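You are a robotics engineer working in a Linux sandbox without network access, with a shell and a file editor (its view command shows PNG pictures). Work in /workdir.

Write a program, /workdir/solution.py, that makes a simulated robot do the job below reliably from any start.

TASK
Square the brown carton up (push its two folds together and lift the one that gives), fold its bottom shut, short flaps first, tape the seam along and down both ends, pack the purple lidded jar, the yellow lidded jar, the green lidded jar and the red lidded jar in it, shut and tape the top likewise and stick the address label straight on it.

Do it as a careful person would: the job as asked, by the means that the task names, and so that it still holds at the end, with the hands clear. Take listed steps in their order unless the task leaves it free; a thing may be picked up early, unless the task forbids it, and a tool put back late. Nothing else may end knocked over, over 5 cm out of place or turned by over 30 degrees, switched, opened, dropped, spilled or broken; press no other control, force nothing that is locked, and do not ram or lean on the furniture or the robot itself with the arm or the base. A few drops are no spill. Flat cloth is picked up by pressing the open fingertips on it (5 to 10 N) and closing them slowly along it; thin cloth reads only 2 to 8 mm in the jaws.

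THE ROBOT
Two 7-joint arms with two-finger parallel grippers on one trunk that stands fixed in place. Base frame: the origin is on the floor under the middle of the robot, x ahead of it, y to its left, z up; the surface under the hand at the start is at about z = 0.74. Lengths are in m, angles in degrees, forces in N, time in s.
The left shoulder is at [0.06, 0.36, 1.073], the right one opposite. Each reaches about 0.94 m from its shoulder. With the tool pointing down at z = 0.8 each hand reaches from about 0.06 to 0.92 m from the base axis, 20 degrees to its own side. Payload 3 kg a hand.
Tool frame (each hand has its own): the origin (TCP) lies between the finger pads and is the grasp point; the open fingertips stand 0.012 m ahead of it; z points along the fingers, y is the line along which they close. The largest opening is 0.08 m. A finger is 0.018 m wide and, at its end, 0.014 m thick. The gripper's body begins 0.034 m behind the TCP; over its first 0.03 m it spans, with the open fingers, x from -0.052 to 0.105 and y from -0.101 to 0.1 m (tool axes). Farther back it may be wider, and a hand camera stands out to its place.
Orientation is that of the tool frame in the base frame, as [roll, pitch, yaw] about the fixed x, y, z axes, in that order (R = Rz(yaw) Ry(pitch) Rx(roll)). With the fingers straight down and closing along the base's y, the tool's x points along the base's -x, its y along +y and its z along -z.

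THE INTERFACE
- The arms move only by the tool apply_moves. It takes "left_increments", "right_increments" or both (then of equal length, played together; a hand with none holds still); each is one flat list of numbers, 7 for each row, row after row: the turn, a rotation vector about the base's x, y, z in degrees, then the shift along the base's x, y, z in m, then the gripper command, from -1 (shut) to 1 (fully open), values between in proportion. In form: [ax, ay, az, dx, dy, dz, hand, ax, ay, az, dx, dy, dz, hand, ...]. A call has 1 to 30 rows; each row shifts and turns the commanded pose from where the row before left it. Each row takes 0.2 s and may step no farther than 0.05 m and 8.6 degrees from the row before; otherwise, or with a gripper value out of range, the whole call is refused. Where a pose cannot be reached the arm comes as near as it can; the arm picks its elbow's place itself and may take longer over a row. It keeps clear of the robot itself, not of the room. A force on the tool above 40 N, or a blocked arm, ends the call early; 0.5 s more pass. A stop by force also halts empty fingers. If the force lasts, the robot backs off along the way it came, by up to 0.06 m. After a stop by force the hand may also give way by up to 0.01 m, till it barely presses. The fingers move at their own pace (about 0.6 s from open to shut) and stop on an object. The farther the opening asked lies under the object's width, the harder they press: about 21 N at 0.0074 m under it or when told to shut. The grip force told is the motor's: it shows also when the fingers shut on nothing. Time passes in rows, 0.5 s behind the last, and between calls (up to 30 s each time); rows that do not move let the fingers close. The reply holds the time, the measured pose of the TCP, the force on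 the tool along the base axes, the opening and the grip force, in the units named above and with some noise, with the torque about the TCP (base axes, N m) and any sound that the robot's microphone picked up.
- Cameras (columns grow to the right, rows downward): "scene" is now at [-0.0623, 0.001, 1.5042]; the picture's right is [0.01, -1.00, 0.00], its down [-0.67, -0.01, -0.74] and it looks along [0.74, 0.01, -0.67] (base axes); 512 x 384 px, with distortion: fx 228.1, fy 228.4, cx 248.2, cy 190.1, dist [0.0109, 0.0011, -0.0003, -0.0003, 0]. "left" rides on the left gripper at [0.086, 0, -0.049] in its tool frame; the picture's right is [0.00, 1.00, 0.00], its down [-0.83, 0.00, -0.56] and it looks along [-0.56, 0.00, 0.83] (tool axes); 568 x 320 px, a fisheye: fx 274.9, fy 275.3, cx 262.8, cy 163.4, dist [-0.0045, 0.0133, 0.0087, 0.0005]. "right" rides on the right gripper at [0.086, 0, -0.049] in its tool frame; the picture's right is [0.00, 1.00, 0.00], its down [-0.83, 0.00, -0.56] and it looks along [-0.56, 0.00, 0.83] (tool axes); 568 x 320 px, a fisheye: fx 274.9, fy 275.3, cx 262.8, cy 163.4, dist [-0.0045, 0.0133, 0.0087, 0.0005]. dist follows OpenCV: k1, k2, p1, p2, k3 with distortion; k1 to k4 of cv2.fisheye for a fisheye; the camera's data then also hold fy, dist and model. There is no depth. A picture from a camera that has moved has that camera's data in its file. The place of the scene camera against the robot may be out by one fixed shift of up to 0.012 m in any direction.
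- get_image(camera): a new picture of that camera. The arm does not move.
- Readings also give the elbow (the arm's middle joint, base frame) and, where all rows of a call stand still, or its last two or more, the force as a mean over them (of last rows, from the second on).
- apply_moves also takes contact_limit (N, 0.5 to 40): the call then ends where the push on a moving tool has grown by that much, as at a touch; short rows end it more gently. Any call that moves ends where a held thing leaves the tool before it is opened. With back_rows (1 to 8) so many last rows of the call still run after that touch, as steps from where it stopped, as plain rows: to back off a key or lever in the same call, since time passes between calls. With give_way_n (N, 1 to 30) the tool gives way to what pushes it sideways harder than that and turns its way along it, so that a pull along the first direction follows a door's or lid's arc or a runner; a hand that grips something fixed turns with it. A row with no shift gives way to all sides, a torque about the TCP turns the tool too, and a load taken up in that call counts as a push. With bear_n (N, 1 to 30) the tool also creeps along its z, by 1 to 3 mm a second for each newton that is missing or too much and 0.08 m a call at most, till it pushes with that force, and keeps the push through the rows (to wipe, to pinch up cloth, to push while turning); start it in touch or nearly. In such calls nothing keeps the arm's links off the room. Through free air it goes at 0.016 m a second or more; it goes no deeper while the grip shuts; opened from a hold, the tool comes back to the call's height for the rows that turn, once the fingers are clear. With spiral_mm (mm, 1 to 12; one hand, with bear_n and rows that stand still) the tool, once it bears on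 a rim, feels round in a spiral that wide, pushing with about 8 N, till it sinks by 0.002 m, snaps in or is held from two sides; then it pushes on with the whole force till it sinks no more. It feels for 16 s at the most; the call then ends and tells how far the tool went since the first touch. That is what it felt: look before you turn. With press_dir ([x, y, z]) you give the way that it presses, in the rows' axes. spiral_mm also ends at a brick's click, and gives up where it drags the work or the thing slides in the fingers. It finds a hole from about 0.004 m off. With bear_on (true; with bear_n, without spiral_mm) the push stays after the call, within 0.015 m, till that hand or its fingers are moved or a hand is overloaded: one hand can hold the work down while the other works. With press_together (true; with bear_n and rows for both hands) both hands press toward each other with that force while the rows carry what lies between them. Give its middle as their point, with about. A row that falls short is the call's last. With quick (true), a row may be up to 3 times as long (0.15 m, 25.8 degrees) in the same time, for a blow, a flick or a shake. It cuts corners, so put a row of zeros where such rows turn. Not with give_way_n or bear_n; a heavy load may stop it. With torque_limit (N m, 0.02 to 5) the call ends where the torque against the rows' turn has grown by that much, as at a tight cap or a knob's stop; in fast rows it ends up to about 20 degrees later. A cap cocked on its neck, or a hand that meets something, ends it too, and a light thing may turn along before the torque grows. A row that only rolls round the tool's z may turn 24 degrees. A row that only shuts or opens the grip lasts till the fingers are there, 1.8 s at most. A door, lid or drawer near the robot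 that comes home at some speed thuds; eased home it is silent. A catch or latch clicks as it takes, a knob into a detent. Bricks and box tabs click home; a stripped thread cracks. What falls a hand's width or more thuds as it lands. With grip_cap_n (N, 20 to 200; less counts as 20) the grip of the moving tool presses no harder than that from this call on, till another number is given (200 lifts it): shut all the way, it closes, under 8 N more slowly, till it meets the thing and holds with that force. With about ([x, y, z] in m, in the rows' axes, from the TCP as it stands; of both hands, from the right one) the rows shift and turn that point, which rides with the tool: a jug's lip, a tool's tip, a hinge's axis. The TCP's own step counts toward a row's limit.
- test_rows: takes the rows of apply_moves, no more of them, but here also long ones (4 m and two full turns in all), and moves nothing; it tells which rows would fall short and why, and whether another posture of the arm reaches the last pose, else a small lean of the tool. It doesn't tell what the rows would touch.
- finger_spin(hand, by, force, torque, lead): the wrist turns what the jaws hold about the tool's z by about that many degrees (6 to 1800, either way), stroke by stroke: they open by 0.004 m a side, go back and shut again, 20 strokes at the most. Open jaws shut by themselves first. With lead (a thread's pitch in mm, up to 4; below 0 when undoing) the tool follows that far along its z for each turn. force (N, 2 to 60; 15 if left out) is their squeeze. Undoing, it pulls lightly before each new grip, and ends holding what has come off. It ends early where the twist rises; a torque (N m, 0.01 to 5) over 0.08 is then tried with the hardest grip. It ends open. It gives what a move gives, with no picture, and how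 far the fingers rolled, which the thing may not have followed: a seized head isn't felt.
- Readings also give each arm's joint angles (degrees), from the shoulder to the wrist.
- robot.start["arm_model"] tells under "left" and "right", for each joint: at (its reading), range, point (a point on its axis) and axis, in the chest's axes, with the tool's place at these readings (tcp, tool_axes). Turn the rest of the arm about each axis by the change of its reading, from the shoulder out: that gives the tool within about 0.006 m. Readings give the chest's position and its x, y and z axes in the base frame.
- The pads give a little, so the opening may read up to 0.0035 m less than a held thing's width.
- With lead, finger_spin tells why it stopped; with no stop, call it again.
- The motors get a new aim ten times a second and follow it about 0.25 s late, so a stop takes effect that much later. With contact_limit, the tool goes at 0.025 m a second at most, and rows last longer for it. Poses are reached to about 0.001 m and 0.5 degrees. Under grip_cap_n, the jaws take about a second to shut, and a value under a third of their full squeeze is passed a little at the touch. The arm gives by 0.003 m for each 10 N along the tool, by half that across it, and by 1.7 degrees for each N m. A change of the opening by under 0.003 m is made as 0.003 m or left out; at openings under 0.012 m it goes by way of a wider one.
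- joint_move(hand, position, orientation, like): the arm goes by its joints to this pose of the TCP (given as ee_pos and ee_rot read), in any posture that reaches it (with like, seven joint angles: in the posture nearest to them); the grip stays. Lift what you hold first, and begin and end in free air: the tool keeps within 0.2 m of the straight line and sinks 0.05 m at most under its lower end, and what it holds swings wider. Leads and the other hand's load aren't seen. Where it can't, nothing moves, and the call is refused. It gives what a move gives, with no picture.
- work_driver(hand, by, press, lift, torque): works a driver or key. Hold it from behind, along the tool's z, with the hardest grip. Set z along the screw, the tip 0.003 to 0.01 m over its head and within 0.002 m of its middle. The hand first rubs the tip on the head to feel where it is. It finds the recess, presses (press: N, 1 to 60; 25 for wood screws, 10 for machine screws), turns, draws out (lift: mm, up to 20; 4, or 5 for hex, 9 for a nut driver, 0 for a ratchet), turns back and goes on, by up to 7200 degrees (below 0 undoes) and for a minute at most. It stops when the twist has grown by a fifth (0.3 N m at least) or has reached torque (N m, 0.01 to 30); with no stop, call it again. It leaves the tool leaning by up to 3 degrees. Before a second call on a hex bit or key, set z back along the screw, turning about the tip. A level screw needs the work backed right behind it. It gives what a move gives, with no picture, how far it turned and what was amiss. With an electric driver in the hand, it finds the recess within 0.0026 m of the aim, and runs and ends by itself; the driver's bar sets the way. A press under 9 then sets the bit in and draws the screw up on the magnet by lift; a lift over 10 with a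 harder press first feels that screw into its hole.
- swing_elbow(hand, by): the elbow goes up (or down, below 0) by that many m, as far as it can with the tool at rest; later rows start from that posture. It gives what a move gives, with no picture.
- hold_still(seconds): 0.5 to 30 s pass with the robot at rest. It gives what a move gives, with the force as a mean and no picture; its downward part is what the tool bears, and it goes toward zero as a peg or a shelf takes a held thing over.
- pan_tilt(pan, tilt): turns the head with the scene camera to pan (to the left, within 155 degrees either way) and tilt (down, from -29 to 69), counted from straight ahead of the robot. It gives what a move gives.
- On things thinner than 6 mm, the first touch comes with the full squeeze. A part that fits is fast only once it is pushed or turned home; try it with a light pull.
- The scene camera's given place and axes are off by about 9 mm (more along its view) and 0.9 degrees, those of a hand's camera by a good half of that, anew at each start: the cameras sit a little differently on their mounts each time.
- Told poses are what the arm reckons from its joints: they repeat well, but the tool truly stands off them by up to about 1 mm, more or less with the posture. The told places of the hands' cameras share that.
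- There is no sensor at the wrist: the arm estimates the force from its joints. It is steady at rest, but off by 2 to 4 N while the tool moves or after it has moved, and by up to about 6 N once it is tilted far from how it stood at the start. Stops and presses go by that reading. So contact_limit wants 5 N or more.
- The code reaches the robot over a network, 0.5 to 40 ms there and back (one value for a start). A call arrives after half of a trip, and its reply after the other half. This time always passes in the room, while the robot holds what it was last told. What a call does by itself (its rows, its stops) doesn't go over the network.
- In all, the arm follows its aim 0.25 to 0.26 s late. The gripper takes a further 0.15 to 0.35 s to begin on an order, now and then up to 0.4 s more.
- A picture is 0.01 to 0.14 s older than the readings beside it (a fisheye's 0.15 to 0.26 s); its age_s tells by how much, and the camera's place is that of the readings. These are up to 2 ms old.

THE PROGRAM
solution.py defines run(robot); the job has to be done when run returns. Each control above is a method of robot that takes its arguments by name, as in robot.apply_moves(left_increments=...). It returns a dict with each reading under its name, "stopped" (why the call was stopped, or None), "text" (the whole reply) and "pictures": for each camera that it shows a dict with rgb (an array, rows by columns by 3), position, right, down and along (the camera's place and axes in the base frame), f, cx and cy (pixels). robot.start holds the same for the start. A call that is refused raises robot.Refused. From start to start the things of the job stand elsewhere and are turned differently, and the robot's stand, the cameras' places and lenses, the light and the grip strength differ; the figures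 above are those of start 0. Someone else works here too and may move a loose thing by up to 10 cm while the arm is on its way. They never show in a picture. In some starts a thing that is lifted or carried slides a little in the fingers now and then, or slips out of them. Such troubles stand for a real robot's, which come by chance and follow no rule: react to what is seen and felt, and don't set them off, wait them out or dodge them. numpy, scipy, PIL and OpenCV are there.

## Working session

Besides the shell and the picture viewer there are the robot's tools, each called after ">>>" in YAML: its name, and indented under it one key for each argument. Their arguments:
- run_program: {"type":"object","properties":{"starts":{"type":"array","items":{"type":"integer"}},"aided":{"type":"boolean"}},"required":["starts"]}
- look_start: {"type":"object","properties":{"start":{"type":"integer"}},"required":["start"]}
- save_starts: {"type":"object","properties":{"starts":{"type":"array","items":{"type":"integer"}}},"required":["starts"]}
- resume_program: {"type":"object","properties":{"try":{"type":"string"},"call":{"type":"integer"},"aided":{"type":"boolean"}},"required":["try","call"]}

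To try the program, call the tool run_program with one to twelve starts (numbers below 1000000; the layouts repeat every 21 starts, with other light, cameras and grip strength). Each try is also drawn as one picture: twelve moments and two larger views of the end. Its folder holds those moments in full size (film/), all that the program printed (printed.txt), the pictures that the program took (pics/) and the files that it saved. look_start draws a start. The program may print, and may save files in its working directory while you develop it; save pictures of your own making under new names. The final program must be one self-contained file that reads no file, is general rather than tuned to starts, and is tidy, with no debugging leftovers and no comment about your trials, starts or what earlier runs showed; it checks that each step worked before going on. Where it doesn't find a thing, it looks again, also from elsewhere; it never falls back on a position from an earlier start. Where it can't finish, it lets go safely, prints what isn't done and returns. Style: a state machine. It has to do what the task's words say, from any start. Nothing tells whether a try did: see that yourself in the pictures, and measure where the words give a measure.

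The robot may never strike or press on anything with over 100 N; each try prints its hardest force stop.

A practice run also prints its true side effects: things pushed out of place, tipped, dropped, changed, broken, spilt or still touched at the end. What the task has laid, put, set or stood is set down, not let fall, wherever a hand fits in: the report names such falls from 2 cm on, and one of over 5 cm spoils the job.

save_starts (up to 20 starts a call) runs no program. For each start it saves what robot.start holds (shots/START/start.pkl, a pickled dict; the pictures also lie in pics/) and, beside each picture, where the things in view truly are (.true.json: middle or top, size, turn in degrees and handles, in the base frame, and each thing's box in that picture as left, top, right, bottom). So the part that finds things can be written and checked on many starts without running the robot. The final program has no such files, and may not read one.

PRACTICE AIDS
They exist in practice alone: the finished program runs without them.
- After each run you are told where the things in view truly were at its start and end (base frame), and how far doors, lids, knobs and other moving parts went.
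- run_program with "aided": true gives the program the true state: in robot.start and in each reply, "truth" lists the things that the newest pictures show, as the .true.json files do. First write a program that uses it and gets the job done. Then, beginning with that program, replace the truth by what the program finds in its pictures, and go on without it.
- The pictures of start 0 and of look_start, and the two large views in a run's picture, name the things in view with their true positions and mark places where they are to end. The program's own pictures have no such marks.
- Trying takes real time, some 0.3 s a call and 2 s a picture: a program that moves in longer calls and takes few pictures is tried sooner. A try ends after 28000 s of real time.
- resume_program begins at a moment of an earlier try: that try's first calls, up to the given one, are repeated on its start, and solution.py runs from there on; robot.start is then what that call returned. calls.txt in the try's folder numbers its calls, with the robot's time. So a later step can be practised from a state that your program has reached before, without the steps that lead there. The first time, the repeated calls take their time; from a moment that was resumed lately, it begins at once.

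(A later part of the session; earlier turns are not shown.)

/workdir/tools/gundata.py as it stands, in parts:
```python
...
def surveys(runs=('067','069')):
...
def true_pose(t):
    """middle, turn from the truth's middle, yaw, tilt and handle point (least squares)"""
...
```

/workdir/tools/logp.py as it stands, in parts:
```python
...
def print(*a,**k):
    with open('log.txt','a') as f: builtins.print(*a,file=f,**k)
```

```bash
cd /workdir; sed -n 400,760p src/c_job.py
```

```text
        arms.go(right=(carton.at(0, -0.072, 0.07),))
        self.fold_one("right", 34)
        arms.wait(10)
        self.press_flaps(LONG_FLAP, (70, 50), 0.045, 1, 34, SHUT, step=0.02)
        return self.expect(LONG_FLAP, 45)

    # ---- taping

    def press_down(self, hand, force, most):
        """Lowers a hand that is about to touch till it bears down with that force."""
        arms = self.arms
        rest, depth = arms.force(hand)[2], 0.0
        while depth < most:
            missing = force - (arms.force(hand)[2] - rest)
            if missing < 2:
                return
            stride = min(0.008, missing / 1800)
            depth += stride
            arms.move(hand, arms.shifted(hand, -stride * Z), step=0.004)
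        raise Setback("nothing is under the hand")

    def hold_shut(self):
        """The left hand presses both long flaps down, a finger on each, and so also holds the carton in place."""
        arms, carton = self.arms, self.carton
        tool = leaning(-carton.u, 20)
        arms.go(left=[(carton.at(-0.06, 0.05, 0.12), None, OPEN), (carton.at(-0.06, 0, 0.085), tool)],
                right=[(carton.at(-0.03, -0.25, 0.14),), (level(vec(0.6, -0.42, 0), 1.0), DOWN)])
        arms.go(left=(carton.at(-0.06, 0, 0.02),), step=0.008)
        self.press_down("left", 20, 0.03)
        return "take_gun"

    def find_gun(self):
        return self.find("tape gun", lambda views: self.eyes.gun(views, vec(0.78, -0.38, 0), 0.27),
                         *({"right": (vec(x, y, z), rot(Z, turn) @ DOWN)}
                           for x, y, z, turn in ((0.6, -0.42, 1.0, 0), (0.66, -0.45, 1.08, 40))))

    @staticmethod
    def tipped(place, yaw, pitch, clearance):
        """The tool's pose over `place` that has the gun nose down by `pitch` and so far above the table."""
        gun = rot(Z, yaw) @ rot(Y, pitch)
        return level(place, TABLE + clearance + (gun @ (GUN_HOLD - GUN_NOSE))[2]), gun @ rot(Y, -GUN_DROOP) @ DOWN

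    def on_handle(self, middle, yaw):
        return self.tipped(middle + rot(Z, yaw) @ GUN_HOLD, yaw, 0, 0)

    def nose_down(self, place, clearance):
        return self.tipped(place, self.carton.yaw - 90, 90, clearance)

    def tipping(self, place, yaw):
        """The path from lying to hanging, on which the gun stays close above the table."""
        return [self.tipped(place, between(yaw, self.carton.yaw - 90, share), 90 * share, 0.03)
                for share in np.linspace(0, 1, 9)]

    def check_seat(self):
        if not self.eyes.handle_seated(self.eyes.shoot("right")[0]):
            raise Setback("the tape gun has slid in the fingers")

    def take_gun(self):
        arms, gun = self.arms, self.find_gun()
        for _ in range(3):
            hold, tool = self.on_handle(*gun)
            arms.go(right=(hold + 0.1 * Z, tool, opening(0.05)))
            gun = self.eyes.gun(self.eyes.shoot("right"), gun[0], 0.16) or self.find_gun()
            if np.linalg.norm(self.on_handle(*gun)[0] - hold) < 0.01:
                break
        hold, tool = self.on_handle(*gun)
        arms.go(right=(hold + 0.05 * Z, tool))
        if not arms.go(right=(hold,), step=0.015, contact_limit=10):
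            raise Setback("the fingers have met something above the handle")
        fetched_back = self.gun_astray
        self.gun_home = self.gun_home or gun
        self.gun_astray, self.jut = True, 0.0
        self.grasp("tape gun", "right", HANDLE)
        arms.go(right=self.tipping(hold, gun[1]))
        return "return_gun" if fetched_back else "carry_gun"

    def carry_gun(self):
        """Takes the hanging gun, just above the label feeder, round the carton's far corner."""
        arms, over_feeder = self.arms, FEEDER_TOP + 0.015 - TABLE
        arms.go(right=self.nose_down(arms.aim["right"][0], over_feeder))
        self.check_seat()
        arms.go(right=[self.nose_down(self.carton.at(AT_WALL + 0.055, v, 0), over_feeder) for v in (-0.15, -0.04)], step=0.03)
        return "tape_far_end"

    def roller_at(self, u, z, tilt, twist=0.0):
        """The tool's pose that has the gun's roller there on the seam, its handle tilted toward +u."""
        carton = self.carton
        gun = frame(-carton.v, -(Z * cosd(tilt) + carton.u * sind(tilt)))
        return (carton.at(u, 0, z) + gun @ (GUN_HOLD - GUN_ROLLER - self.jut * X),
                gun @ rot(Y, -GUN_DROOP) @ DOWN @ rot(Z, twist))

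    def roll(self, *places, step=0.005):
        self.arms.go(right=[self.roller_at(*place) for place in places], step=step, turn=3)

    def roll_on_lid(self, *places):
        """Rolls under a steady push; the hand's height then tells how far the gun has slid in the fingers."""
        arms, path = self.arms, [self.roller_at(u, ROLLER_RADIUS, tilt) for u, tilt in places]
        arms.bear_down("right", path, max(1.0, ROLLER_PUSH + GUN_WEIGHT + self.hanging), step=0.005, turn=3)
        rise = (arms.aim["right"][0] - path[-1][0])[2] / cosd(places[-1][1])
        if self.jut + rise < -0.025:
            raise Setback("the lid is not under the roller")
        self.jut += rise

    def tape_far_end(self):
        """Starts the tape on the far wall; twisting the handle in the jaws is what presses the roller on."""
        arms = self.arms
        twist = max(6.0, 17 - 1.1 * (arms.reading["right_gripper_force"] - 21))
        arms.go(right=self.roller_at(AT_WALL + 0.012, -0.05, 5), step=0.02)
        for more in (0, 6):
            self.check_seat()
            self.roll((AT_WALL - 0.003, -0.05, 5), (AT_WALL - 0.003, -0.05, 5, twist + more))
            arms.sounds.clear()
            self.roll((AT_WALL - 0.003, -0.002, 5, twist + more + 7))
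            if arms.heard("rip"):
                break
            self.roll((AT_WALL + 0.003, -0.002, 5), (AT_WALL + 0.003, -0.045, 5))
        else:
            raise Setback("the tape does not stick")
        self.roll((AT_WALL - 0.003, 0.016, 5), (AT_WALL - 0.005, 0.036, 5))
        self.check_seat()
        self.roll((0.088, 0.036, 3))
        self.jut, self.hanging = 0.036 - ROLLER_RADIUS, arms.force("right")[2]
        return "tape_seam"

    def tape_seam(self):
        """Halfway, the tape holds the flaps, and the left hand goes aside to hold the carton by its rim."""
        arms, carton = self.arms, self.carton
        carton.shut, carton.flaps = True, dict.fromkeys(FLAPS, 90.0)
        self.roll_on_lid(*[(0.088, 3)] * 12)
        self.roll_on_lid((0.02, 3))
        tool = leaning(carton.v, 40)
        rim = carton.at(0.02, 0.055, 0) - tool @ vec(FINGER_HALF, 0, TIP)
        arms.go(left=arms.shifted("left", 0.02 * Z), step=0.01)
        arms.go(left=[arms.shifted("left", 0.05 * Z), (carton.at(-0.1, 0.12, 0.08), rot(Z, -45) @ arms.aim["left"][1]),
                      (rim + 0.05 * Z + 0.04 * carton.v, tool, opening(0.05)), (rim + 0.008 * Z,)])
        self.press_down("left", 22, 0.035)
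        self.roll_on_lid((-0.02, -4), (-0.055, -14))
        self.roll_on_lid((-0.082, -23))
        return "tape_near_end"

    def tape_near_end(self):
        """Rolls down the near wall, pressing till the jaws just give, and breaks the tape off."""
        arms, carton = self.arms, self.carton
        depth, tilt = -0.008, -84
        self.roll((-0.094, 0.009, -28), (-0.106, 0.014, -42), (depth - AT_WALL, 0.008, -62), (depth - AT_WALL, -0.008, tilt),
                  step=0.008)
        gap, rest = arms.gap("right"), arms.force("right") @ carton.u
        for z in (-0.008, -0.019, -0.03, -0.041, -0.052):
            self.roll((depth - AT_WALL, z, tilt))
            while depth < 0.02 and arms.gap("right") < gap + 0.001:
                push = rest - arms.force("right") @ carton.u
                if push > ROLLER_PUSH - 1:
                    break
                depth += 0.004 if push < 2 else 0.002
                self.roll((depth - AT_WALL, z, tilt))
        arms.sounds.clear()
        self.roll((-AT_WALL - 0.02, -0.052, -70), (-AT_WALL - 0.04, -0.03, -50), (-AT_WALL - 0.04, 0.07, -25), step=0.012)
        if not arms.heard("snap"):
            raise Setback("the tape has not parted")
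        arms.go(right=[self.nose_down(carton.at(-0.1, -0.16, 0), 0.17), self.nose_down(carton.at(0.02, -0.22, 0), 0.09)])
        arms.go(left=arms.shifted("left", 0.02 * Z), step=0.01)
        arms.go(left=(carton.at(0, 0.16, 0.14), leaning(carton.v, 10)))
        return "return_gun"

    def return_gun(self):
        """If the gun has slid out, the table pushes it back into the fingers as it comes down."""
        arms, (middle, yaw) = self.arms, self.gun_home
        hold, _ = self.on_handle(middle, yaw)
        path = self.tipping(hold, yaw)[::-1]
        arms.go(right=(level(hold, max(path[0][0][2], arms.aim["right"][0][2])), path[0][1]))
        arms.go(right=self.nose_down(hold, 0.012), step=0.012)
        arms.go(right=path)
        self.set_down(hold)
        arms.go(right=(hold + 0.08 * Z,))
        lies = self.find_gun()
        self.gun_astray = np.linalg.norm(lies[0] - middle) > 0.03 or abs(lies[1] - yaw) > 15
        return "take_stock"

    def check_tape(self):
        """The tape has to lie along the whole seam and down both end walls."""
        carton, eyes = self.carton, self.eyes
        shares = [eyes.taped(eyes.latest, carton, (carton.at(-0.09, 0, 0), carton.at(0.09, 0, 0)), Z)]
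        self.arms.go(left=(carton.at(-0.14, 0.03, 0.1), leaning(-carton.u, 10)),
                     right=(carton.at(0.13, -0.03, 0.1), leaning(carton.u, -5)))
        views = eyes.shoot(*HANDS)
        for end in (-1, 1):
            u = end * (HALF_LENGTH + CARD / 2)
            shares.append(eyes.taped(views, carton, (carton.at(u, 0, -0.008), carton.at(u, 0, -0.042)), end * carton.u))
        self.taped = min(shares) > 0.9
        if self.taped:
            return "take_stock"
        self.hover(*HANDS)
        return "hold_shut"

    # ---- turning over

    def turn_over(self):
        """Clasps the long walls between both hands and rolls the carton onto its bottom."""
        arms, carton, goal = self.arms, self.carton, self.on_work_spot(upright=True)

        def clasp(height, place, roll, pitch, slack):
            """Both hands' poses; their fingertips grip only while they meet the wall nearly square."""
            across, poses = place.v, {}
            reach = HALF_WIDTH + CARD / 2 + TIP * cosd(pitch) + FINGER_HALF * abs(sind(pitch)) + slack
            for hand in HANDS:
                outward = SIDE[hand] * across
                tool = rot(across, roll) @ frame(-outward * cosd(pitch) - Z * sind(pitch), -Z)
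                poses[hand] = (level(place.lid, height) + reach * outward, tool)
            return poses

        def through(*stages, **options):
            arms.both(lambda h: [clasp(*stage)[h] for stage in stages], **options)

        low, high, squeeze = 0.846, 0.93, -0.006
        rest = TABLE + carton.lid[2] - low + 0.003
        for hand in HANDS:
            arms.move(hand, (carton.at(-0.03, SIDE[hand] * 0.2, 0.14), leaning(-carton.u, 0), OPEN))
            arms.swing(hand, *clasp(0.97, carton, 0, 30, 0.08)[hand], CLASP_POSTURE[hand])
        through((high, carton, 0, 20, 0.03), (low, carton, 0, 11, 0.012))
        through((low, carton, 0, 11, squeeze), step=0.004)
        through((low + 0.02, carton, 0, 11, squeeze), step=0.006)
        through((high, goal, 0, 8, squeeze), step=0.015, turn=3)
        through(*[(high, goal, roll, 8 - 16 * roll / 180, squeeze) for roll in range(5, 181, 5)], turn=5.1)
        through((rest + 0.015, goal, 180, -11, squeeze), step=0.015)
        through((rest, goal, 180, -11, squeeze), step=0.004)
        through((rest, goal, 180, -11, 0.01), step=0.004)
        through((rest + 0.03, goal, 180, -30, 0.03), (rest + 0.16, goal, 180, -35, 0.1))
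        self.carton, self.taped = goal, False
        for hand in HANDS:
            arms.swing(hand, goal.at(-0.03, SIDE[hand] * 0.2, 0.17), leaning(-goal.u, 0), PLAIN_POSTURE[hand])
        return "take_stock"

    # ---- packing

    def find_jar(self, colour):
        return self.find(f"{colour} jar", lambda views: self.eyes.jar(views, colour, vec(0.78, 0.24, 0), 0.25),
                         *({"left": (vec(x, y, z), rot(Z, turn) @ DOWN)}
                           for x, y, z, turn in ((0.68, 0.24, 0.98, 0), (0.7, 0.3, 1.06, -50), (0.66, 0.1, 1.06, 0))))

    @staticmethod
    def on_lid(lid):
        """The hand tips forward where the jar is too far for it upright."""
        away = level(lid - SHOULDER["left"], 0)
        tip = math.degrees(math.asin(np.clip((np.linalg.norm(away) - UPRIGHT_REACH) / WRIST, 0, 0.6)))
        return lid + (TIP - JAR_PINCH) * Z, leaning(-unit(away), tip)

    def take_jar(self):
        arms, colour = self.arms, next(colour for colour in JARS if colour not in self.packed)
        lid = self.find_jar(colour)
        for _ in range(3):
            hold, tool = self.on_lid(lid)
            arms.go(left=(hold + 0.06 * Z, tool, opening(0.068)))
            lid = self.eyes.jar(self.eyes.shoot("left"), colour, lid, 0.12)
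            if lid is None:
                lid = self.find_jar(colour)
            elif np.linalg.norm(self.on_lid(lid)[0] - hold) < 0.012:
                break
        hold, tool = self.on_lid(lid)
        arms.go(left=(hold + 0.025 * Z, tool), step=0.015)
        if not arms.go(left=(hold,), step=0.005, contact_limit=8):
            raise Setback("the fingers have met something above the lid")
        self.jar_foot = tool.T @ (lid - JAR_HEIGHT * Z - hold)
        self.grasp(colour, "left", 2 * LID_RADIUS)
        arms.go(left=(level(hold + 0.03 * unit(SHOULDER["left"] - hold), 0.96),), step=0.025)
        return "put_jar"

    def put_jar(self):
        arms, carton = self.arms, self.carton
        u, v = JAR_PLACES[self.load.name]
        tool = leaning(-np.sign(v) * carton.v, 0)
        place = level(carton.at(u, v, 0), TABLE + 2 * CARD) - tool @ self.jar_foot
        arms.go(right=(vec(0.55, -0.33, 1.0), DOWN))
        arms.go(left=(level(place, 0.96), tool), step=0.025)
        if not arms.go(left=(place + 0.016 * Z,), step=0.005, contact_limit=12):
            raise Setback("the jar has met something on its way into the carton")
        self.set_down(place)
        arms.go(left=(place + 0.05 * Z,), step=0.01)
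        arms.go(left=[(level(place, 0.96),), (carton.at(-0.03, 0.06, 0.14), DOWN)])
        return "take_stock"

    # ---- labelling

    def fetch_label(self):
        """Pinches the label's overhanging end and peels it off the feeder."""
        arms = self.arms
        middle, yaw = self.find("label", lambda views: self.eyes.label(views, vec(0.82, -0.29, FEEDER_TOP), 0, 0.15, 40),
                                *({"right": (vec(0.66, y, z), DOWN)} for y, z in ((-0.29, 0.98), (-0.36, 1.06))))
        ahead = heading(yaw)
        tool = frame(ahead * cosd(42) - Z * sind(42), -heading(yaw + 90))

        def tips(x, z):
            return middle + (x + LABEL_PINCH - LABEL_LENGTH / 2) * ahead + z * Z - TIP * tool[:, 2], tool

        arms.go(left=(self.carton.at(0, 0.2, 0.14),), right=(vec(0.6, -0.33, 1.0), rot(Z, 90) @ DOWN, opening(0.03)))
        arms.swing("right", *tips(-0.06, 0.13), LABEL_POSTURE)
        arms.go(right=tips(-0.04, 0.07))
        seen = self.eyes.label(self.eyes.shoot("right"), middle, yaw, 0.012, 4)
        if seen is None:
            raise Setback("the label is no longer where it was")
        middle = seen[0]
        arms.go(right=tips(-0.035, 0), step=0.02)
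        arms.go(right=tips(0, 0), step=0.008)
        arms.set_grip("right", opening(0.016))
        arms.go(right=[tips(0.002, 0.01), tips(0.006, 0.02)], step=0.005)
        arms.set_grip("right", SHUT)
        arms.go(right=[tips(*place) for place in ((0.01, 0.04), (0.015, 0.07), (0, 0.11), (-0.03, 0.15))], step=0.008)
        return "lay_label"

    def lay_label(self):
        """Touches the hanging end down and rolls the label onto the lid; the left hand keeps it there."""
        arms, carton = self.arms, self.carton
        tool = frame(carton.u * cosd(35) - Z * sind(35), -carton.v)
        end = LABEL_PLACE[0] + LABEL_LENGTH / 2

        def tips(back, z):
            return carton.at(end - back, LABEL_PLACE[1], z) - TIP * tool[:, 2], tool

        arms.go(right=tips(0.068, 0.13))
        arms.go(right=[tips(*place) for place in ((0.068, 0.07), (0.082, 0.05), (0.092, 0.03), (0.0965, 0.017))], step=0.004)
        press = rot(carton.u, -12) @ frame(-Z, carton.u)
        arms.go(left=[(carton.at(0.06, 0.14, 0.08), press, SHUT), (carton.at(end, LABEL_PLACE[1], 0.05),),
                      (carton.at(end - 0.013, LABEL_PLACE[1], 0.018),)])
        self.press_down("left", 8, 0.015)
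        arms.set_grip("right", opening(0.014))
        arms.go(right=[tips(0.105, 0.019), tips(0.12, 0.02), tips(0.15, 0.03)], step=0.003)
        arms.go(left=arms.shifted("left", 0.05 * Z), right=tips(0.2, 0.12))
        arms.go(left=[(carton.at(0.03, 0.14, 0.12),), (carton.at(-0.03, 0.2, 0.14), leaning(carton.v, 5), OPEN)])
        return "smooth_label"

    def smooth_label(self):
        arms, carton = self.arms, self.carton
        tool = leaning(-carton.u, 0)
        arms.swing("right", carton.at(-0.06, -0.05, 0.14), tool, PLAIN_POSTURE["right"])
        for gap in (0.004, 0.042):
            path = []
            for u in LABEL_PLACE[0] + np.linspace(1, -1, 7) * (LABEL_LENGTH / 2 - 0.008):
                path += [(carton.at(u, LABEL_PLACE[1], z), tool, opening(gap)) for z in (0.018, 0.005, 0.005, 0.018)]
            arms.go(right=(carton.at(0, LABEL_PLACE[1], 0.04), tool, opening(gap)))
            arms.go(right=path, step=0.005)
        return "check_label"

    def check_label(self):
        carton = self.hover(*HANDS)
        seen = self.eyes.label(self.eyes.latest, carton.at(*LABEL_PLACE, 0), carton.yaw, 0.04, 40)
        if seen is None:
            raise Setback("the label is not on the lid")
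        self.labelled = abs(seen[1] - carton.yaw) < 5
        return "stand_clear" if self.labelled else "give_up"

    def stand_clear(self):
        self.arms.both(lambda h: (vec(0.5, SIDE[h] * 0.3, OVERHEAD), DOWN, OPEN))
        return "done"


def run(robot):
    Job(robot).work()
```

```bash
cd /workdir; cat src/dev.py; cat tools/build.py; cat tools/gundata.py; cat exp/s2.py; cat tools/ed.py; cat tools/sum.sh
```

```text
# ================================================================ DEV HARNESS (never in the final program)
import sys, pickle, base64, builtins, inspect, json, time


def log(*a):
    with open('log.txt', 'a') as f:
        builtins.print(*a, file=f)


def r1(a, n=1):
    return [round(float(x), n) for x in a]


HAND_BOXES = dict(body=((-0.032, -0.1, -0.105), (0.032, 0.1, -0.034)), box=((-0.052, -0.035, -0.10), (-0.03, 0.035, -0.034)),
                  stalk=((0.03, -0.02, -0.075), (0.105, 0.02, -0.034)), wrist=((-0.045, -0.045, -0.27), (0.045, 0.045, -0.10)))


def box_points(lo, hi):
    g = [np.linspace(a, b, max(2, int((b - a) / 0.02) + 1)) for a, b in zip(lo, hi)]
    return np.array(np.meshgrid(*g)).reshape(3, -1).T


HAND_PTS = {k: box_points(*b) for k, b in HAND_BOXES.items()}


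def box_dist(P, lo, hi):
    return np.linalg.norm(np.maximum(0, np.maximum(np.array(lo) - P, P - np.array(hi))), axis=1).min()


def clearances(before, kw, things):
    worst = {}
    poses = {}
    n = 1
    for h in HANDS:
        p, R = vec(*before[h + '_ee_pos']), Rotation.from_euler('xyz', before[h + '_ee_rot'], degrees=True).as_matrix()
        poses[h] = [(p, R)]
        for row in np.reshape(kw.get(h + '_increments', []), (-1, 7)):
            p, R = p + row[3:6], Rotation.from_rotvec(row[:3], degrees=True).as_matrix() @ R
            poses[h].append((p, R))
        n = max(n, len(poses[h]))
    obst = {'table': (vec(0.95, 0, 0.72), np.eye(3), vec(0.4, 0.7, 0.02)), 'leaflet': (vec(1.0, 0, 0.85), np.eye(3), vec(0.04, 0.25, 0.12))}
    for name, t in things.items():
        if 'jar' in name or 'label' in name or 'gun' in name:
            if t['centre'][2] < 0.82 and t.get('size'):
                obst[name.split()[0] if 'jar' in name else name.split()[-1]] = (vec(*t['centre']), rot(Z, t['yaw']), vec(*t['size']) / 2)
    for i in range(n):
        P = {h: poses[h][min(i, len(poses[h]) - 1)] for h in HANDS}
        for h in HANDS:
            if len(poses[h]) == 1:
                continue
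            o = HANDS[1 - HANDS.index(h)]
            for part, pts in HAND_PTS.items():
                W = pts @ P[h][1].T + P[h][0]
                L = (W - P[o][0]) @ P[o][1]
                for other, b in HAND_BOXES.items():
                    k = 'hands'
                    d = box_dist(L, *b)
                    if d < worst.get(k, (9,))[0]:
                        worst[k] = (d, f'{h[0]}.{part}-{other}')
                for k, (c, R, half) in obst.items():
                    d = box_dist((W - c) @ R, -half, half)
                    if d < worst.get(k, (9,))[0]:
                        worst[k] = (d, f'{h[0]}.{part}')
    return ' '.join(f'[{k} {w} {d * 1000:.0f}]' for k, (d, w) in worst.items() if d < (0.02 if k == 'hands' else 0.012) and not (k == 'gun' and w[0] == 'r'))


class Proxy:
    """counts and logs the calls; keeps the truth"""

    def __init__(s, robot, first):
        s.r, s.n, s.start, s.Refused = robot, first, robot.start, robot.Refused
        s.things = {t['name']: t for t in robot.start.get('truth') or []}
        s.fresh = set()
        s.job = None

    def __getattr__(s, name):
        def f(**kw):
            where = [f'{x.function}:{x.lineno}' for x in inspect.stack(0)[1:8]
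                     if x.function not in ('call', 'go', 'move', 'both', 'f', 'run', 'set_grip', 'swing', 'wait', 'shoot', 'work', 'bear_down')][:1]
            s.n += 1
            near = clearances(s.job.arms.reading, kw, s.things) if name == 'apply_moves' else ''
            try:
                r = getattr(s.r, name)(**kw)
            except s.r.Refused as e:
                log(s.n, name, where, 'REFUSED', e)
                raise
            for t in r.get('truth') or []:
                s.things[t['name']] = t
                s.fresh.add(t['name'])
            if name == 'hold_still' and kw['seconds'] < 1:
                return r
            if name == 'get_image':
                p = dict(r['pictures'][kw['camera']])
                rec = dict(n=s.n, cam=kw['camera'], pic=p, truth=r.get('truth'), where=where, state=s.job and s.job.state,
                           reading={k: v for k, v in s.job.arms.reading.items() if k not in ('pictures', 'truth', 'text', 'arm_model')})
                rec['pic']['rgb'] = cv2.imencode('.png', np.ascontiguousarray(p['rgb']))[1].tobytes()
                if KEEP:
                    pickle.dump(rec, open(f'view_{s.n:04d}.pkl', 'wb'))
                return r
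            hs = [h for h in HANDS if h + '_increments' in kw or kw.get('hand') == h] or HANDS
            line = f"{s.n} t{r['time']:.0f} {where[0] if where else name}"
            for h in hs:
                line += (f" |{h[0].upper()} {r1(1000 * vec(*r[h + '_ee_pos']), None)} F{r1(r[h + '_wrist_force'])} g{r[h + '_finger_gap'] * 1000:.1f}")
                q = r[h + '_joint angles']
                m = np.minimum(np.array(q) - [-164, -99, -164, 6, -164, -33, -209], np.array([164, 99, 164, 174, 164, 179, 119]) - q)
                if VERBOSE or m.min() < 12:
                    line += f" q{r1(q, None)}"
                tq = vec(*r[h + '_wrist_torque'])
                if np.abs(tq).max() > 0.5:
                    line += f" T{r1(tq, 2)}"
            line = line.replace(', ', ',')
            for l in r['text'].splitlines():
                if l.startswith('heard') or 'reach' in l:
                    line += ' >> ' + l[:150]
            if r['stopped']:
                line += ' STOP ' + str(r['stopped'])
            log(line + (' NEAR ' + near if near else ''))
            return r
        return f


def abbreviate(P, names):
    c = P.things.get('brown carton', {})
    s = f"c={c.get('centre')} yaw={c.get('yaw')} tilt={c.get('tilt')} "
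    s += ' '.join(''.join(w[0] if w != 'back' else 'k' for w in n.split()[2:]) + '=' + str(round(t['now']))
                  for n, t in sorted(P.things.items()) if 'now' in t and 'carton' in n and n in names)
    return s


def plain(v):
    if isinstance(v, Load):
        return ('__load__', *v)
    if isinstance(v, (Flat, Carton)):
        return ('__obj__', type(v).__name__, dict(v.__dict__))
    return v


NOTES = []


def note(*a):
    NOTES.append(a)


def true_carton(T, guess):
    walls = ['brown carton', 'brown carton back wall', 'brown carton left wall', 'brown carton right wall']
    f, k, l, r = (vec(*T[n]['centre']) for n in walls)
    mid = (f + k + l + r) / 4
    u = unit(level(r - l, 0)); u *= np.sign(u @ guess.u)
    return mid, math.degrees(math.atan2(u[1], u[0]))


class LogEyes(Eyes):
    """logs what is found, and how far from the truth where there is one"""

    def report(s, method, args, out):
        P = s.arms.robot
        scores = [np.round(np.ravel(n[2]), 2).tolist() if n[0] != 'tape' else round(float(np.min(n[2])), 2) for n in NOTES]
        NOTES.clear()
        T = {k: v for k, v in P.things.items() if k in P.fresh}
        text, err = str(out), ''
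        try:
            if out is not None and method == 'flat':
                text = f'{r1(out.middle[:2] * 1000, None)} yaw {out.yaw:.1f} angle {out.angle:.0f}'
                t = T['brown carton']; err = r1([*(out.middle - t['centre'])[:2] * 1000, out.yaw - t['yaw'] - 90])
            if out is not None and method == 'carton':
                text = f'{r1(out.lid[:2] * 1000, None)} yaw {out.yaw:.1f} skew {out.skew:.1f} {r1(out.flaps.values(), None)}'
                mid, yaw = true_carton(T, out); err = r1([*(out.lid - mid)[:2] * 1000, out.yaw - yaw])
            if out is not None and method == 'jar':
                text = f'{args[1]} {r1(out * 1000, None)}'
                err = r1((out - T[args[1] + ' lidded jar']['centre'] - 0.032 * Z) * 1000)
            if out is not None and method in ('gun', 'label'):
                text = f'{r1(out[0][:2] * 1000, None)} yaw {out[1]:.1f}'
                t = T['red tape gun' if method == 'gun' else 'address label']
                err = r1([*(out[0] - t['centre'])[:2] * 1000, (out[1] - t['yaw'] + 45) % 90 - 45])
        except KeyError:
            pass
        if not (method == 'jar' and len(args) > 4 and out is None):
            log(f'   {method.upper()} {text} score {scores}'.replace(', ', ','), f'ERR {err}'.replace(', ', ',') if err else '')
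        if KEEP and method not in ('taped', 'handle_seated'):
            pickle.dump(dict(method=method, args=[plain(x) for x in args[1:]], first=P.n - len(s.latest) + 1, last=P.n, out=plain(out),
                             state=P.job.state, things=T, mount=s.mount), open(f'case_{P.n:04d}_{len(T) and method or method}.pkl', 'wb'))
        return out

    def shoot(s, *hands):
        s.arms.robot.fresh = set()
        return Eyes.shoot(s, *hands)

    def calibrate(s, hand, views):
        ok = Eyes.calibrate(s, hand, views)
        log('   MOUNT', hand, r1(s.mount[hand][:3] * 1000), r1(np.degrees(s.mount[hand][3:]), 2), ok)
        return ok


for _m in ('flat', 'carton', 'jar', 'gun', 'label', 'taped', 'handle_seated'):
    def _f(s, *a, _m=_m):
        f = Eyes.__dict__[_m]
        return s.report(_m, a, f.__func__(*a) if isinstance(f, staticmethod) else f(s, *a))
    setattr(LogEyes, _m, _f)


def snapshot(job):
    A = job.arms
    keep = {k: v for k, v in job.__dict__.items() if k not in ('arms', 'eyes', 'step')}
    eyes = {k: v for k, v in job.eyes.__dict__.items() if k not in ('arms', 'latest')}
    pickle.dump(dict(n=A.robot.n, job={k: plain(v) for k, v in keep.items()}, eyes={k: plain(v) for k, v in eyes.items()},
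                     aim=A.aim, grip=A.grip, things=A.robot.things), open(f'snap_{A.robot.n:04d}_{job.state}.pkl', 'wb'))


def restore(job, S):
    def rich(v):
        if isinstance(v, tuple) and len(v) == 5 and isinstance(v[0], str) and v[0] == '__load__':
            return Load(*v[1:])
        if isinstance(v, tuple) and len(v) == 3 and isinstance(v[0], str) and v[0] == '__obj__':
            o = object.__new__(globals()[v[1]]); o.__dict__.update(v[2]); return o
        return v
    job.__dict__.update({k: rich(v) for k, v in S['job'].items()})
    job.eyes.__dict__.update({k: rich(v) for k, v in S['eyes'].items()})
    job.arms.aim, job.arms.grip = S['aim'], S['grip']
    job.arms.robot.things = {**S['things'], **job.arms.robot.things}


class Halt(BaseException):
    pass


def run(robot):
    S = pickle.loads(base64.b64decode(SNAP)) if SNAP else None
    P = Proxy(robot, S['n'] if S else 0)
    job = Job(P)
    P.job = job
    if EYES:
        job.eyes = globals()[EYES](job.arms)
    if S:
        restore(job, S)
        if job.carton is not None and not hasattr(job.carton, 'shut'):
            job.carton.shut = False
    if BEGIN:
        job.state = BEGIN
    step = job.step
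    def stepped():
        log(f'== {job.state} (after call {P.n})' + (f' jut {job.jut * 1000:.1f} hang {job.hanging:.1f}' if job.state in ('tape_near_end', 'return_gun') else ''))
        snapshot(job)
        if job.state == UNTIL:
            raise Halt
        try:
            return step()
        except Setback as e:
            log('SETBACK', job.state, e)
            P.fresh = set()
            for c in ('left', 'right', 'scene'):
                job.arms.call('get_image', camera=c)
            T = P.things
            log('   TRUTH', ' '.join(f"{k.split()[0 if 'jar' in k else -1]}{r1(1000 * vec(*t['centre']), None)}y{t['yaw']:.0f}t{t['tilt']}".replace(', ', ',')
                                     for k, t in T.items() if k in P.fresh and 'tilt' in t and k.split()[-1] in ('jar', 'gun', 'carton', 'label')))
            if STRICT:
                raise Halt
            raise
    job.step = stepped
    try:
        job.work()
    except Halt:
        pass
    except Exception:
        import traceback
        log(traceback.format_exc())
#!/usr/bin/env python3
"""build.py [final] [from=RUN:STATE[:k]] [until=STATE] [begin=STATE] [eyes=TruthEyes] [v=1] [strict=0] [keep=0] [x=extra.py]"""
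import sys,glob,base64,os
os.chdir('/workdir')
o=dict(a.split('=',1) if '=' in a else (a,'1') for a in sys.argv[1:])
src=''.join(open(f).read() for f in sorted(glob.glob('src/[a-z]_*.py')))
if 'final' not in o:
    snap=''
    if 'from' in o:
        r,st,*k=o['from'].split(':'); r,_,st_=r.partition('s'); d=glob.glob(f'runs/{int(r):03d}_'+(f'start{st_}' if st_ else '*'))[0]
        fs=sorted(glob.glob(f'{d}/**/snap_*_{st}.pkl',recursive=True)); f=fs[int(k[0]) if k else 0]
        snap=base64.b64encode(open(f,'rb').read()).decode(); print('resume',os.path.basename(d),'call',int(os.path.basename(f).split('_')[1]))
    src+=open('src/dev.py').read()
    for x in o.get('x','').split(','):
        if x: src+='\n'+open(x).read()
    src+=f"\nSNAP={snap!r}\nUNTIL={o.get('until')!r}\nBEGIN={o.get('begin')!r}\nEYES={o.get('eyes','LogEyes')!r}\nVERBOSE={int(o.get('v',0))}\nSTRICT={int(o.get('strict',1))}\nKEEP={int(o.get('keep',1))}\n"
open('solution.py','w').write(src)
compile(src,'solution.py','exec')
"""fallen-gun surveys: from gundata import *"""
import re,ast
from off import *
def surveys(runs=('067','069')):
    out=[]
    for d in sorted(sum((glob.glob(f'/workdir/runs/{r}_*') for r in runs),[])):
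        L=open(d+'/log.txt').read().splitlines()
        mount=next(cases(d))['mount']
        for i,l in enumerate(L):
            if 'GUNTRUTH fresh' in l:
                t=ast.literal_eval(l[l.index('{'):]); n=int(L[i-1].split()[0])+4
                R=[x for x in recs(d,n-19,n) if x['cam']!='scene']
                out.append(dict(name=d[-11:].strip('/').replace('_start','s')+f':{n}',truth=t,views=[View(x['pic'],mount[x['cam']]) for x in R],cams=[x['cam'] for x in R],dir=d,n=n))
    return out
def true_pose(t):
    """middle, turn from the truth's middle, yaw, tilt and handle point (least squares)"""
    c,h=vec(*t['centre']),vec(*t['handles'][0]); best=None
    for roll in range(-180,180,30):
      for pitch in (-40,0,40):
        def res(a):
            R=rot(Z,t['yaw'])@rot(Y,a[0])@rot(X,a[1])
            return [*((c+R@vec(-.0935,-.017,0)-h)*1000),(math.degrees(math.acos(np.clip(R[2,2],-1,1)))-t['tilt'])]
        s=least_squares(res,[pitch,roll+1.])
        if best is None or s.cost<best.cost: best=s
    return c,rot(Z,t['yaw'])@rot(Y,best.x[0])@rot(X,best.x[1]),best
def gun_truth(self):
    P = self.arms.robot
    t = P.things.get('red tape gun')
    log('   GUNTRUTH', 'fresh' if 'red tape gun' in P.fresh else 'stale', {k: v for k, v in t.items() if k in ('centre', 'yaw', 'tilt', 'handles')})

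def gun_survey(self):
    arms = self.arms
    arms.robot.fresh = set()
    for r, l in (((0.6, -0.42, 1.0, 0), (0.62, 0.15, 1.1, -20)), ((0.66, -0.45, 1.08, 40), (0.72, 0.2, 1.06, -60)),
                 ((0.72, -0.22, 1.1, 0), (0.7, 0.08, 1.1, -10)), ((0.76, -0.28, 1.04, 70), (0.76, 0.14, 1.04, -80))):
        arms.go(**{h: [(level(arms.aim[h][0], 1.1),), (vec(*p[:3]), rot(Z, p[3]) @ DOWN, OPEN)] for h, p in (('right', r), ('left', l))})
        for h in HANDS:
            arms.wait(0.5)
            arms.call('get_image', camera=h)
    gun_truth(self)

_recover = Job.recover
def recover(self):
    had = self.load
    out = _recover(self)
    if had and had.name == 'tape gun' and self.load is None:
        gun_survey(self)
        try:
            self.find_gun()
        except Setback:
            raise Halt
    return out
Job.recover = recover

_far = Job.tape_far_end
def tape_far_end(self):
    self.cycles = getattr(self, 'cycles', 0) + 1
    log('   CYCLE', self.cycles)
    self.visits.clear()
    if self.cycles % 8 == 0:
        return _far(self)
    self.arms.go(right=self.roller_at(AT_WALL + 0.012, -0.05, 5), step=0.02)
    self.check_seat()
    self.arms.wait(2)
    self.roll((AT_WALL + 0.012, -0.002, 5))
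    self.roll((AT_WALL + 0.01, 0.036, 5))
    self.check_seat()
    self.arms.go(right=[self.nose_down(self.carton.at(AT_WALL + 0.055, -0.15, 0), 0.12), self.nose_down(self.carton.at(0.02, -0.22, 0), 0.09)])
    self.quick = True
    return 'return_gun'
Job.tape_far_end = tape_far_end

_ret = Job.return_gun
def return_gun(self):
    quick, self.quick = getattr(self, 'quick', False), False
    out = _ret(self)
    if self.arms.reading['time'] > 1400:
        raise Halt
    return 'take_gun' if quick and not self.gun_astray else out
Job.return_gun = return_gun
Job.check_tape = lambda self: 'hold_shut'
class F:
    def __init__(s,name): s.p='/workdir/src/'+name; s.s=open(s.p).read()
    def rep(s,a,b,n=1):
        assert s.s.count(a)==n,(a,s.s.count(a)); s.s=s.s.replace(a,b); return s
    def span(s,a,b,new):
        i=s.s.index(a); j=s.s.index(b,i); s.s=s.s[:i]+new+s.s[j:]; return s
    def save(s): open(s.p,'w').write(s.s)
#!/bin/bash
# summary of the last N runs
for R in $(ls -d /workdir/runs/* | tail -${1:-1}); do echo "## $R  last: $(grep '^==' $R/log.txt | tail -1)"; grep -B${2:-1} "SETBACK\|STOP\|Error\|REFUSED" $R/log.txt | cut -c1-${3:-230}; done
```

```bash
cd /workdir/tools; cat off.py | head -60; cat > ../tmp/g1.py <<'E'
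from gundata import *
for c in surveys():
    m,R,b=true_pose(c['truth']); t=c['truth']
    print(c['name'],np.round(m,3),'h',np.round(t['handles'][0],3),'ypr',np.round(Rotation.from_matrix(R).as_euler('ZYX',degrees=True)),'tilt',t['tilt'],round(b.cost,1))
E
PYTHONPATH=. python3 ../tmp/g1.py; cd ..; grep -h "SETBACK" runs/069_*/log.txt | sort | uniq -c
```

```text
"""offline harness: from off import *  (loads src/a_base + b_see)"""
import glob,pickle,cv2,numpy as np,time,sys,os
exec(open('/workdir/src/a_base.py').read()); exec(open('/workdir/src/b_see.py').read())
np.set_printoptions(precision=2,suppress=True,linewidth=170)
def rundir(r):
    r,_,s=str(r).partition('s'); return glob.glob(f'/workdir/runs/{int(r):03d}_'+(f'start{s}' if s else '*'))[0]
def rec(d,n):
    r=pickle.load(open(f'{d}/view_{n:04d}.pkl','rb'))
    r['pic']['rgb']=cv2.imdecode(np.frombuffer(r['pic']['rgb'],np.uint8),1); return r
def recs(d,a=0,b=9999):
    return [rec(d,n) for n in sorted(int(f[-8:-4]) for f in glob.glob(d+'/view_*.pkl')) if a<=n<=b]
def rich(v):
    if isinstance(v,tuple) and len(v)==3 and isinstance(v[0],str) and v[0]=='__obj__':
        o=object.__new__(globals()[v[1]]); o.__dict__.update(v[2]); return o
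    return v
def cases(d,method='*'):
    for f in sorted(glob.glob(f'{d}/case_*_{method}.pkl')):
        c=pickle.load(open(f,'rb')); c['args']=[rich(a) for a in c['args']]; c['out']=rich(c['out']); yield c
def tile(ims,cols,out='/workdir/tmp/a.png',sc=1):
    ims=[cv2.resize(i,None,fx=sc,fy=sc,interpolation=cv2.INTER_AREA if sc<1 else cv2.INTER_CUBIC) if sc!=1 else i for i in ims]
    ims=[np.dstack([i]*3) if i.ndim==2 else i for i in ims]
    H=max(i.shape[0] for i in ims);W=max(i.shape[1] for i in ims)
    ims=[cv2.copyMakeBorder(i,0,H-i.shape[0],0,W-i.shape[1],0) for i in ims]
    while len(ims)%cols: ims.append(ims[0]*0)
    cv2.imwrite(out,np.vstack([np.hstack(ims[i:i+cols]) for i in range(0,len(ims),cols)])[...,::-1])
def dots(view,P,col=(0,255,255),im=None,k=2,flip=True):
    im=cv2.resize(view.rgb,None,fx=k,fy=k,interpolation=cv2.INTER_CUBIC) if im is None else im
    for x,y in (view.px(P).reshape(-1,2)+0.5)*k-0.5:
        if 0<=x<im.shape[1]-1 and 0<=y<im.shape[0]-1: im[int(round(y)),int(round(x))]=col; im[int(round(y))+1 if y<im.shape[0]-2 else 0,int(round(x))]=col
    return im
def up(view,im): return im[::-1,::-1].copy() if view.axes[2,1]>0 else im
def true_carton(T,guess):
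    walls=['brown carton','brown carton back wall','brown carton left wall','brown carton right wall']
    f,k,l,r=(vec(*T[n]['centre']) for n in walls); mid=(f+k+l+r)/4
    u=unit(level(r-l,0)); u*=np.sign(u@guess.u); w=unit(level(k-f,0)); w*=np.sign(w@guess.v)
    yaw=math.degrees(math.atan2(u[1],u[0])); c=Carton(mid,yaw,guess.upright,math.degrees(math.atan2(w[1],w[0]))-90-yaw)
    for name,p in zip(('front','back','left','right'),(f,k,l,r)):
        key=('left' if (p-mid)@c.v>0 else 'right') if name in('front','back') else ('far' if (p-mid)@c.u>0 else 'near')
        c.flaps[key]=T.get(f"brown carton {name} {'top' if guess.upright else 'bottom'} flap",{}).get('now',np.nan)
    return c
_E={}
def eyes_of(r):
    f=f'/workdir/tmp/eyes_{r}.pkl'; E=Eyes(None)
    if os.path.exists(f): E.mount=pickle.load(open(f,'rb'))[0]; return E
    R=recs(rundir(r),0,20)
    for h in HANDS: E.calibrate(h,[View(x['pic'],np.zeros(6)) for x in R if x['cam']==h])
    pickle.dump((E.mount,None),open(f,'wb')); return E
def views_of(r,c):
    m=c['mount'] if 'mount' in c else eyes_of(r).mount
    return [View(x['pic'],m[x['cam']]) for x in recs(rundir(r),c['first'],c['last']) if x['cam']!='scene']
      2 SETBACK carry_gun the tape gun has slid in the fingers
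      2 SETBACK hold_shut nothing is under the hand
      1 SETBACK return_gun stopped in row 1 (right hand): the held thing left the tool; the commanded pose is now the measured one
      1 SETBACK return_gun stopped in row 11 (right hand): the held thing left the tool; the commanded pose is now the measured one
      1 SETBACK return_gun stopped in row 12 (right hand): the held thing left the tool; the commanded pose is now the measured one
      1 SETBACK return_gun stopped in row 13 (right hand): the force on the tool passed its limit at 45 N (the readings are from after the stop); the commanded pose is now the measured one
      1 SETBACK return_gun stopped in row 14 (right hand): the held thing left the tool; the commanded pose is now the measured one
      1 SETBACK return_gun stopped in row 25 (right hand): the held thing left the tool; the commanded pose is now the measured one
      1 SETBACK return_gun stopped in row 5 (right hand): the held thing left the tool; the commanded pose is now the measured one
      1 SETBACK return_gun stopped in row 9 (right hand): the held thing left the tool; the commanded pose is now the measured one
      1 SETBACK return_gun the right hand fell short of its aim
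      1 SETBACK take_gun stopped in row 4 (right hand): the held thing left the tool; the commanded pose is now the measured one
      1 SETBACK take_gun stopped in row 6 (right hand): the held thing left the tool; the commanded pose is now the measured one
      2 SETBACK take_gun the right hand fell short of its aim
     12 SETBACK take_stock the carton is not to be seen
      1 SETBACK tape_far_end stopped in row 5 (right hand): the held thing left the tool; the commanded pose is now the measured one
      2 SETBACK tape_far_end the tape gun has slid in the fingers
      2 SETBACK tape_seam nothing is under the handTraceback (most recent call last):
  File "/workdir/tools/../tmp/g1.py", line 1, in <module>
    from gundata import *
  File "/workdir/tools/gundata.py", line 3, in <module>
    from off import *
  File "/workdir/tools/off.py", line 2, in <module>
    import glob,pickle,cv2,numpy as np,time,sys,os
ModuleNotFoundError: No module named 'cv2'
```

```bash
cd /workdir; for d in runs/069_*; do echo "## $d cycles $(grep -c CYCLE $d/log.txt)"; grep -B2 "SETBACK" $d/log.txt | grep -v "^--" | grep -A2 -B2 "left the tool\|slid\|45 N" | grep -v TRUTH | cut -c1-170 | head -24; done
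```

```text
## runs/069_start0 cycles 7
269 t480 return_gun:1323 |R [721,-476,953] F[-0.1,0.1,-4.5] g22.1
270 t486 return_gun:1324 |R [722,-477,800] F[2.6,0.1,2.5] g0.0 STOP stopped in row 25 (right hand): the held thing left the tool; the commanded pose is now the measured o
SETBACK return_gun stopped in row 25 (right hand): the held thing left the tool; the commanded pose is now the measured one
428 t726 return_gun:1323 |R [720,-477,957] F[0.7,-0.5,4.2] g32.2
429 t728 return_gun:1324 |R [720,-476,974] F[0.1,-0.9,-0.3] g0.0 STOP stopped in row 5 (right hand): the held thing left the tool; the commanded pose is now the measured 
SETBACK return_gun stopped in row 5 (right hand): the held thing left the tool; the commanded pose is now the measured one
## runs/069_start1 cycles 3
235 t428 return_gun:1323 |R [706,-469,958] F[1.8,3.3,8.9] g34.3 T[0.41,1.06,0.14]
236 t432 return_gun:1324 |R [706,-469,927] F[1.3,1.1,-0.8] g0.0 STOP stopped in row 14 (right hand): the held thing left the tool; the commanded pose is now the measured 
SETBACK return_gun stopped in row 14 (right hand): the held thing left the tool; the commanded pose is now the measured one
## runs/069_start11 cycles 5
280 t498 carry_gun:1232 |R [708,-489,1031] F[2.1,-5.4,-2.1] g26.2
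   HANDLE_SEATED False score [[0.2,0.16]] 
SETBACK carry_gun the tape gun has slid in the fingers
288 t504 return_gun:1322 |R [707,-486,1150] F[-0.8,-2.9,-2.2] g21.8
289 t507 return_gun:1323 |R [712,-483,1041] F[-0.5,-3.0,-3.5] g21.9 STOP stopped in row 13 (right hand): the force on the tool passed its limit at 45 N (the readings are 
SETBACK return_gun stopped in row 13 (right hand): the force on the tool passed its limit at 45 N (the readings are from after the stop); the commanded pose is now the me
317 t552 grasp:870 |R [806,-479,795] F[1.2,-1.8,-4.2] g22.1
318 t556 take_gun:1226 |R [804,-478,891] F[-0.8,-2.5,-3.6] g22.1 >> right hand out of reach, approached as far as the arm can: row 10 (row 10: the arm is stretched; short
--
SETBACK hold_shut nothing is under the hand
   HANDLE_SEATED True score [[0.61,0.6]] 
390 t661 tape_far_end:1820 |R [807,-220,1071] F[0.1,-2.9,0.0] g0.0 >> heard: thud STOP stopped in row 5 (right hand): the held thing left the tool; the commanded pose is 
SETBACK tape_far_end stopped in row 5 (right hand): the held thing left the tool; the commanded pose is now the measured one
## runs/069_start14 cycles 6
152 t288 tape_far_end:1814 |R [822,-93,1046] F[-2.2,-0.2,-3.2] g21.6
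   HANDLE_SEATED False score [[0.26,0.09]] 
SETBACK tape_far_end the tape gun has slid in the fingers
179 t333 press_down:1171 |L [590,-74,928] F[-1.6,-0.4,18.3] g79.0
180 t333 press_down:1171 |L [590,-75,928] F[-2.1,-0.3,21.9] g79.0
--
SETBACK take_gun the right hand fell short of its aim
== return_gun (after call 393) jut 0.0 hang 0.0
394 t678 return_gun:1322 |R [646,-297,1032] F[-1.2,0.7,0.3] g0.0 STOP stopped in row 1 (right hand): the held thing left the tool; the commanded pose is now the measured 
SETBACK return_gun stopped in row 1 (right hand): the held thing left the tool; the commanded pose is now the measured one
## runs/069_start15 cycles 14
245 t428 grasp:870 |R [702,-464,795] F[-1.0,-0.6,-4.9] g22.0
246 t430 take_gun:1226 |R [702,-464,857] F[-0.3,-1.0,0.0] g0.0 STOP stopped in row 6 (right hand): the held thing left the tool; the commanded pose is now the measured on
SETBACK take_gun stopped in row 6 (right hand): the held thing left the tool; the commanded pose is now the measured one
388 t645 grasp:870 |R [708,-460,798] F[-2.4,2.2,1.8] g21.4
389 t647 take_gun:1226 |R [708,-461,832] F[-2.0,0.1,-0.4] g0.0 STOP stopped in row 4 (right hand): the held thing left the tool; the commanded pose is now the measured on
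SETBACK take_gun stopped in row 4 (right hand): the held thing left the tool; the commanded pose is now the measured one
513 t832 return_gun:1323 |R [704,-459,954] F[-1.7,-2.1,-3.7] g22.0
514 t834 return_gun:1324 |R [705,-459,958] F[1.8,-1.7,-1.4] g0.0 STOP stopped in row 9 (right hand): the held thing left the tool; the commanded pose is now the measured 
SETBACK return_gun stopped in row 9 (right hand): the held thing left the tool; the commanded pose is now the measured one
## runs/069_start18 cycles 1
183 t324 carry_gun:1232 |R [704,-450,1028] F[-2.8,1.2,-3.9] g24.1
   HANDLE_SEATED False score [[0.17,0.15]] 
SETBACK carry_gun the tape gun has slid in the fingers
191 t330 return_gun:1322 |R [702,-451,1149] F[-0.4,2.1,-5.0] g22.4
192 t333 return_gun:1323 |R [704,-450,1012] F[-1.0,1.3,-1.2] g0.0 STOP stopped in row 12 (right hand): the held thing left the tool; the commanded pose is now the measure
SETBACK return_gun stopped in row 12 (right hand): the held thing left the tool; the commanded pose is now the measured one
## runs/069_start2 cycles 19
## runs/069_start4 cycles 16
## runs/069_start5 cycles 1
152 t275 tape_far_end:1814 |R [830,-78,1048] F[3.9,-0.6,4.0] g21.7 >> heard: thud
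   HANDLE_SEATED False score [[0.08,0.06]] 
SETBACK tape_far_end the tape gun has slid in the fingers
161 t285 return_gun:1322 |R [701,-448,1130] F[1.7,-0.1,-2.1] g21.9 T[-0.56,0.08,0.24]
162 t288 return_gun:1323 |R [702,-448,1007] F[2.1,-0.1,2.6] g0.0 STOP stopped in row 11 (right hand): the held thing left the tool; the commanded pose is now the measured
SETBACK return_gun stopped in row 11 (right hand): the held thing left the tool; the commanded pose is now the measured one
## runs/069_start9 cycles 16
```

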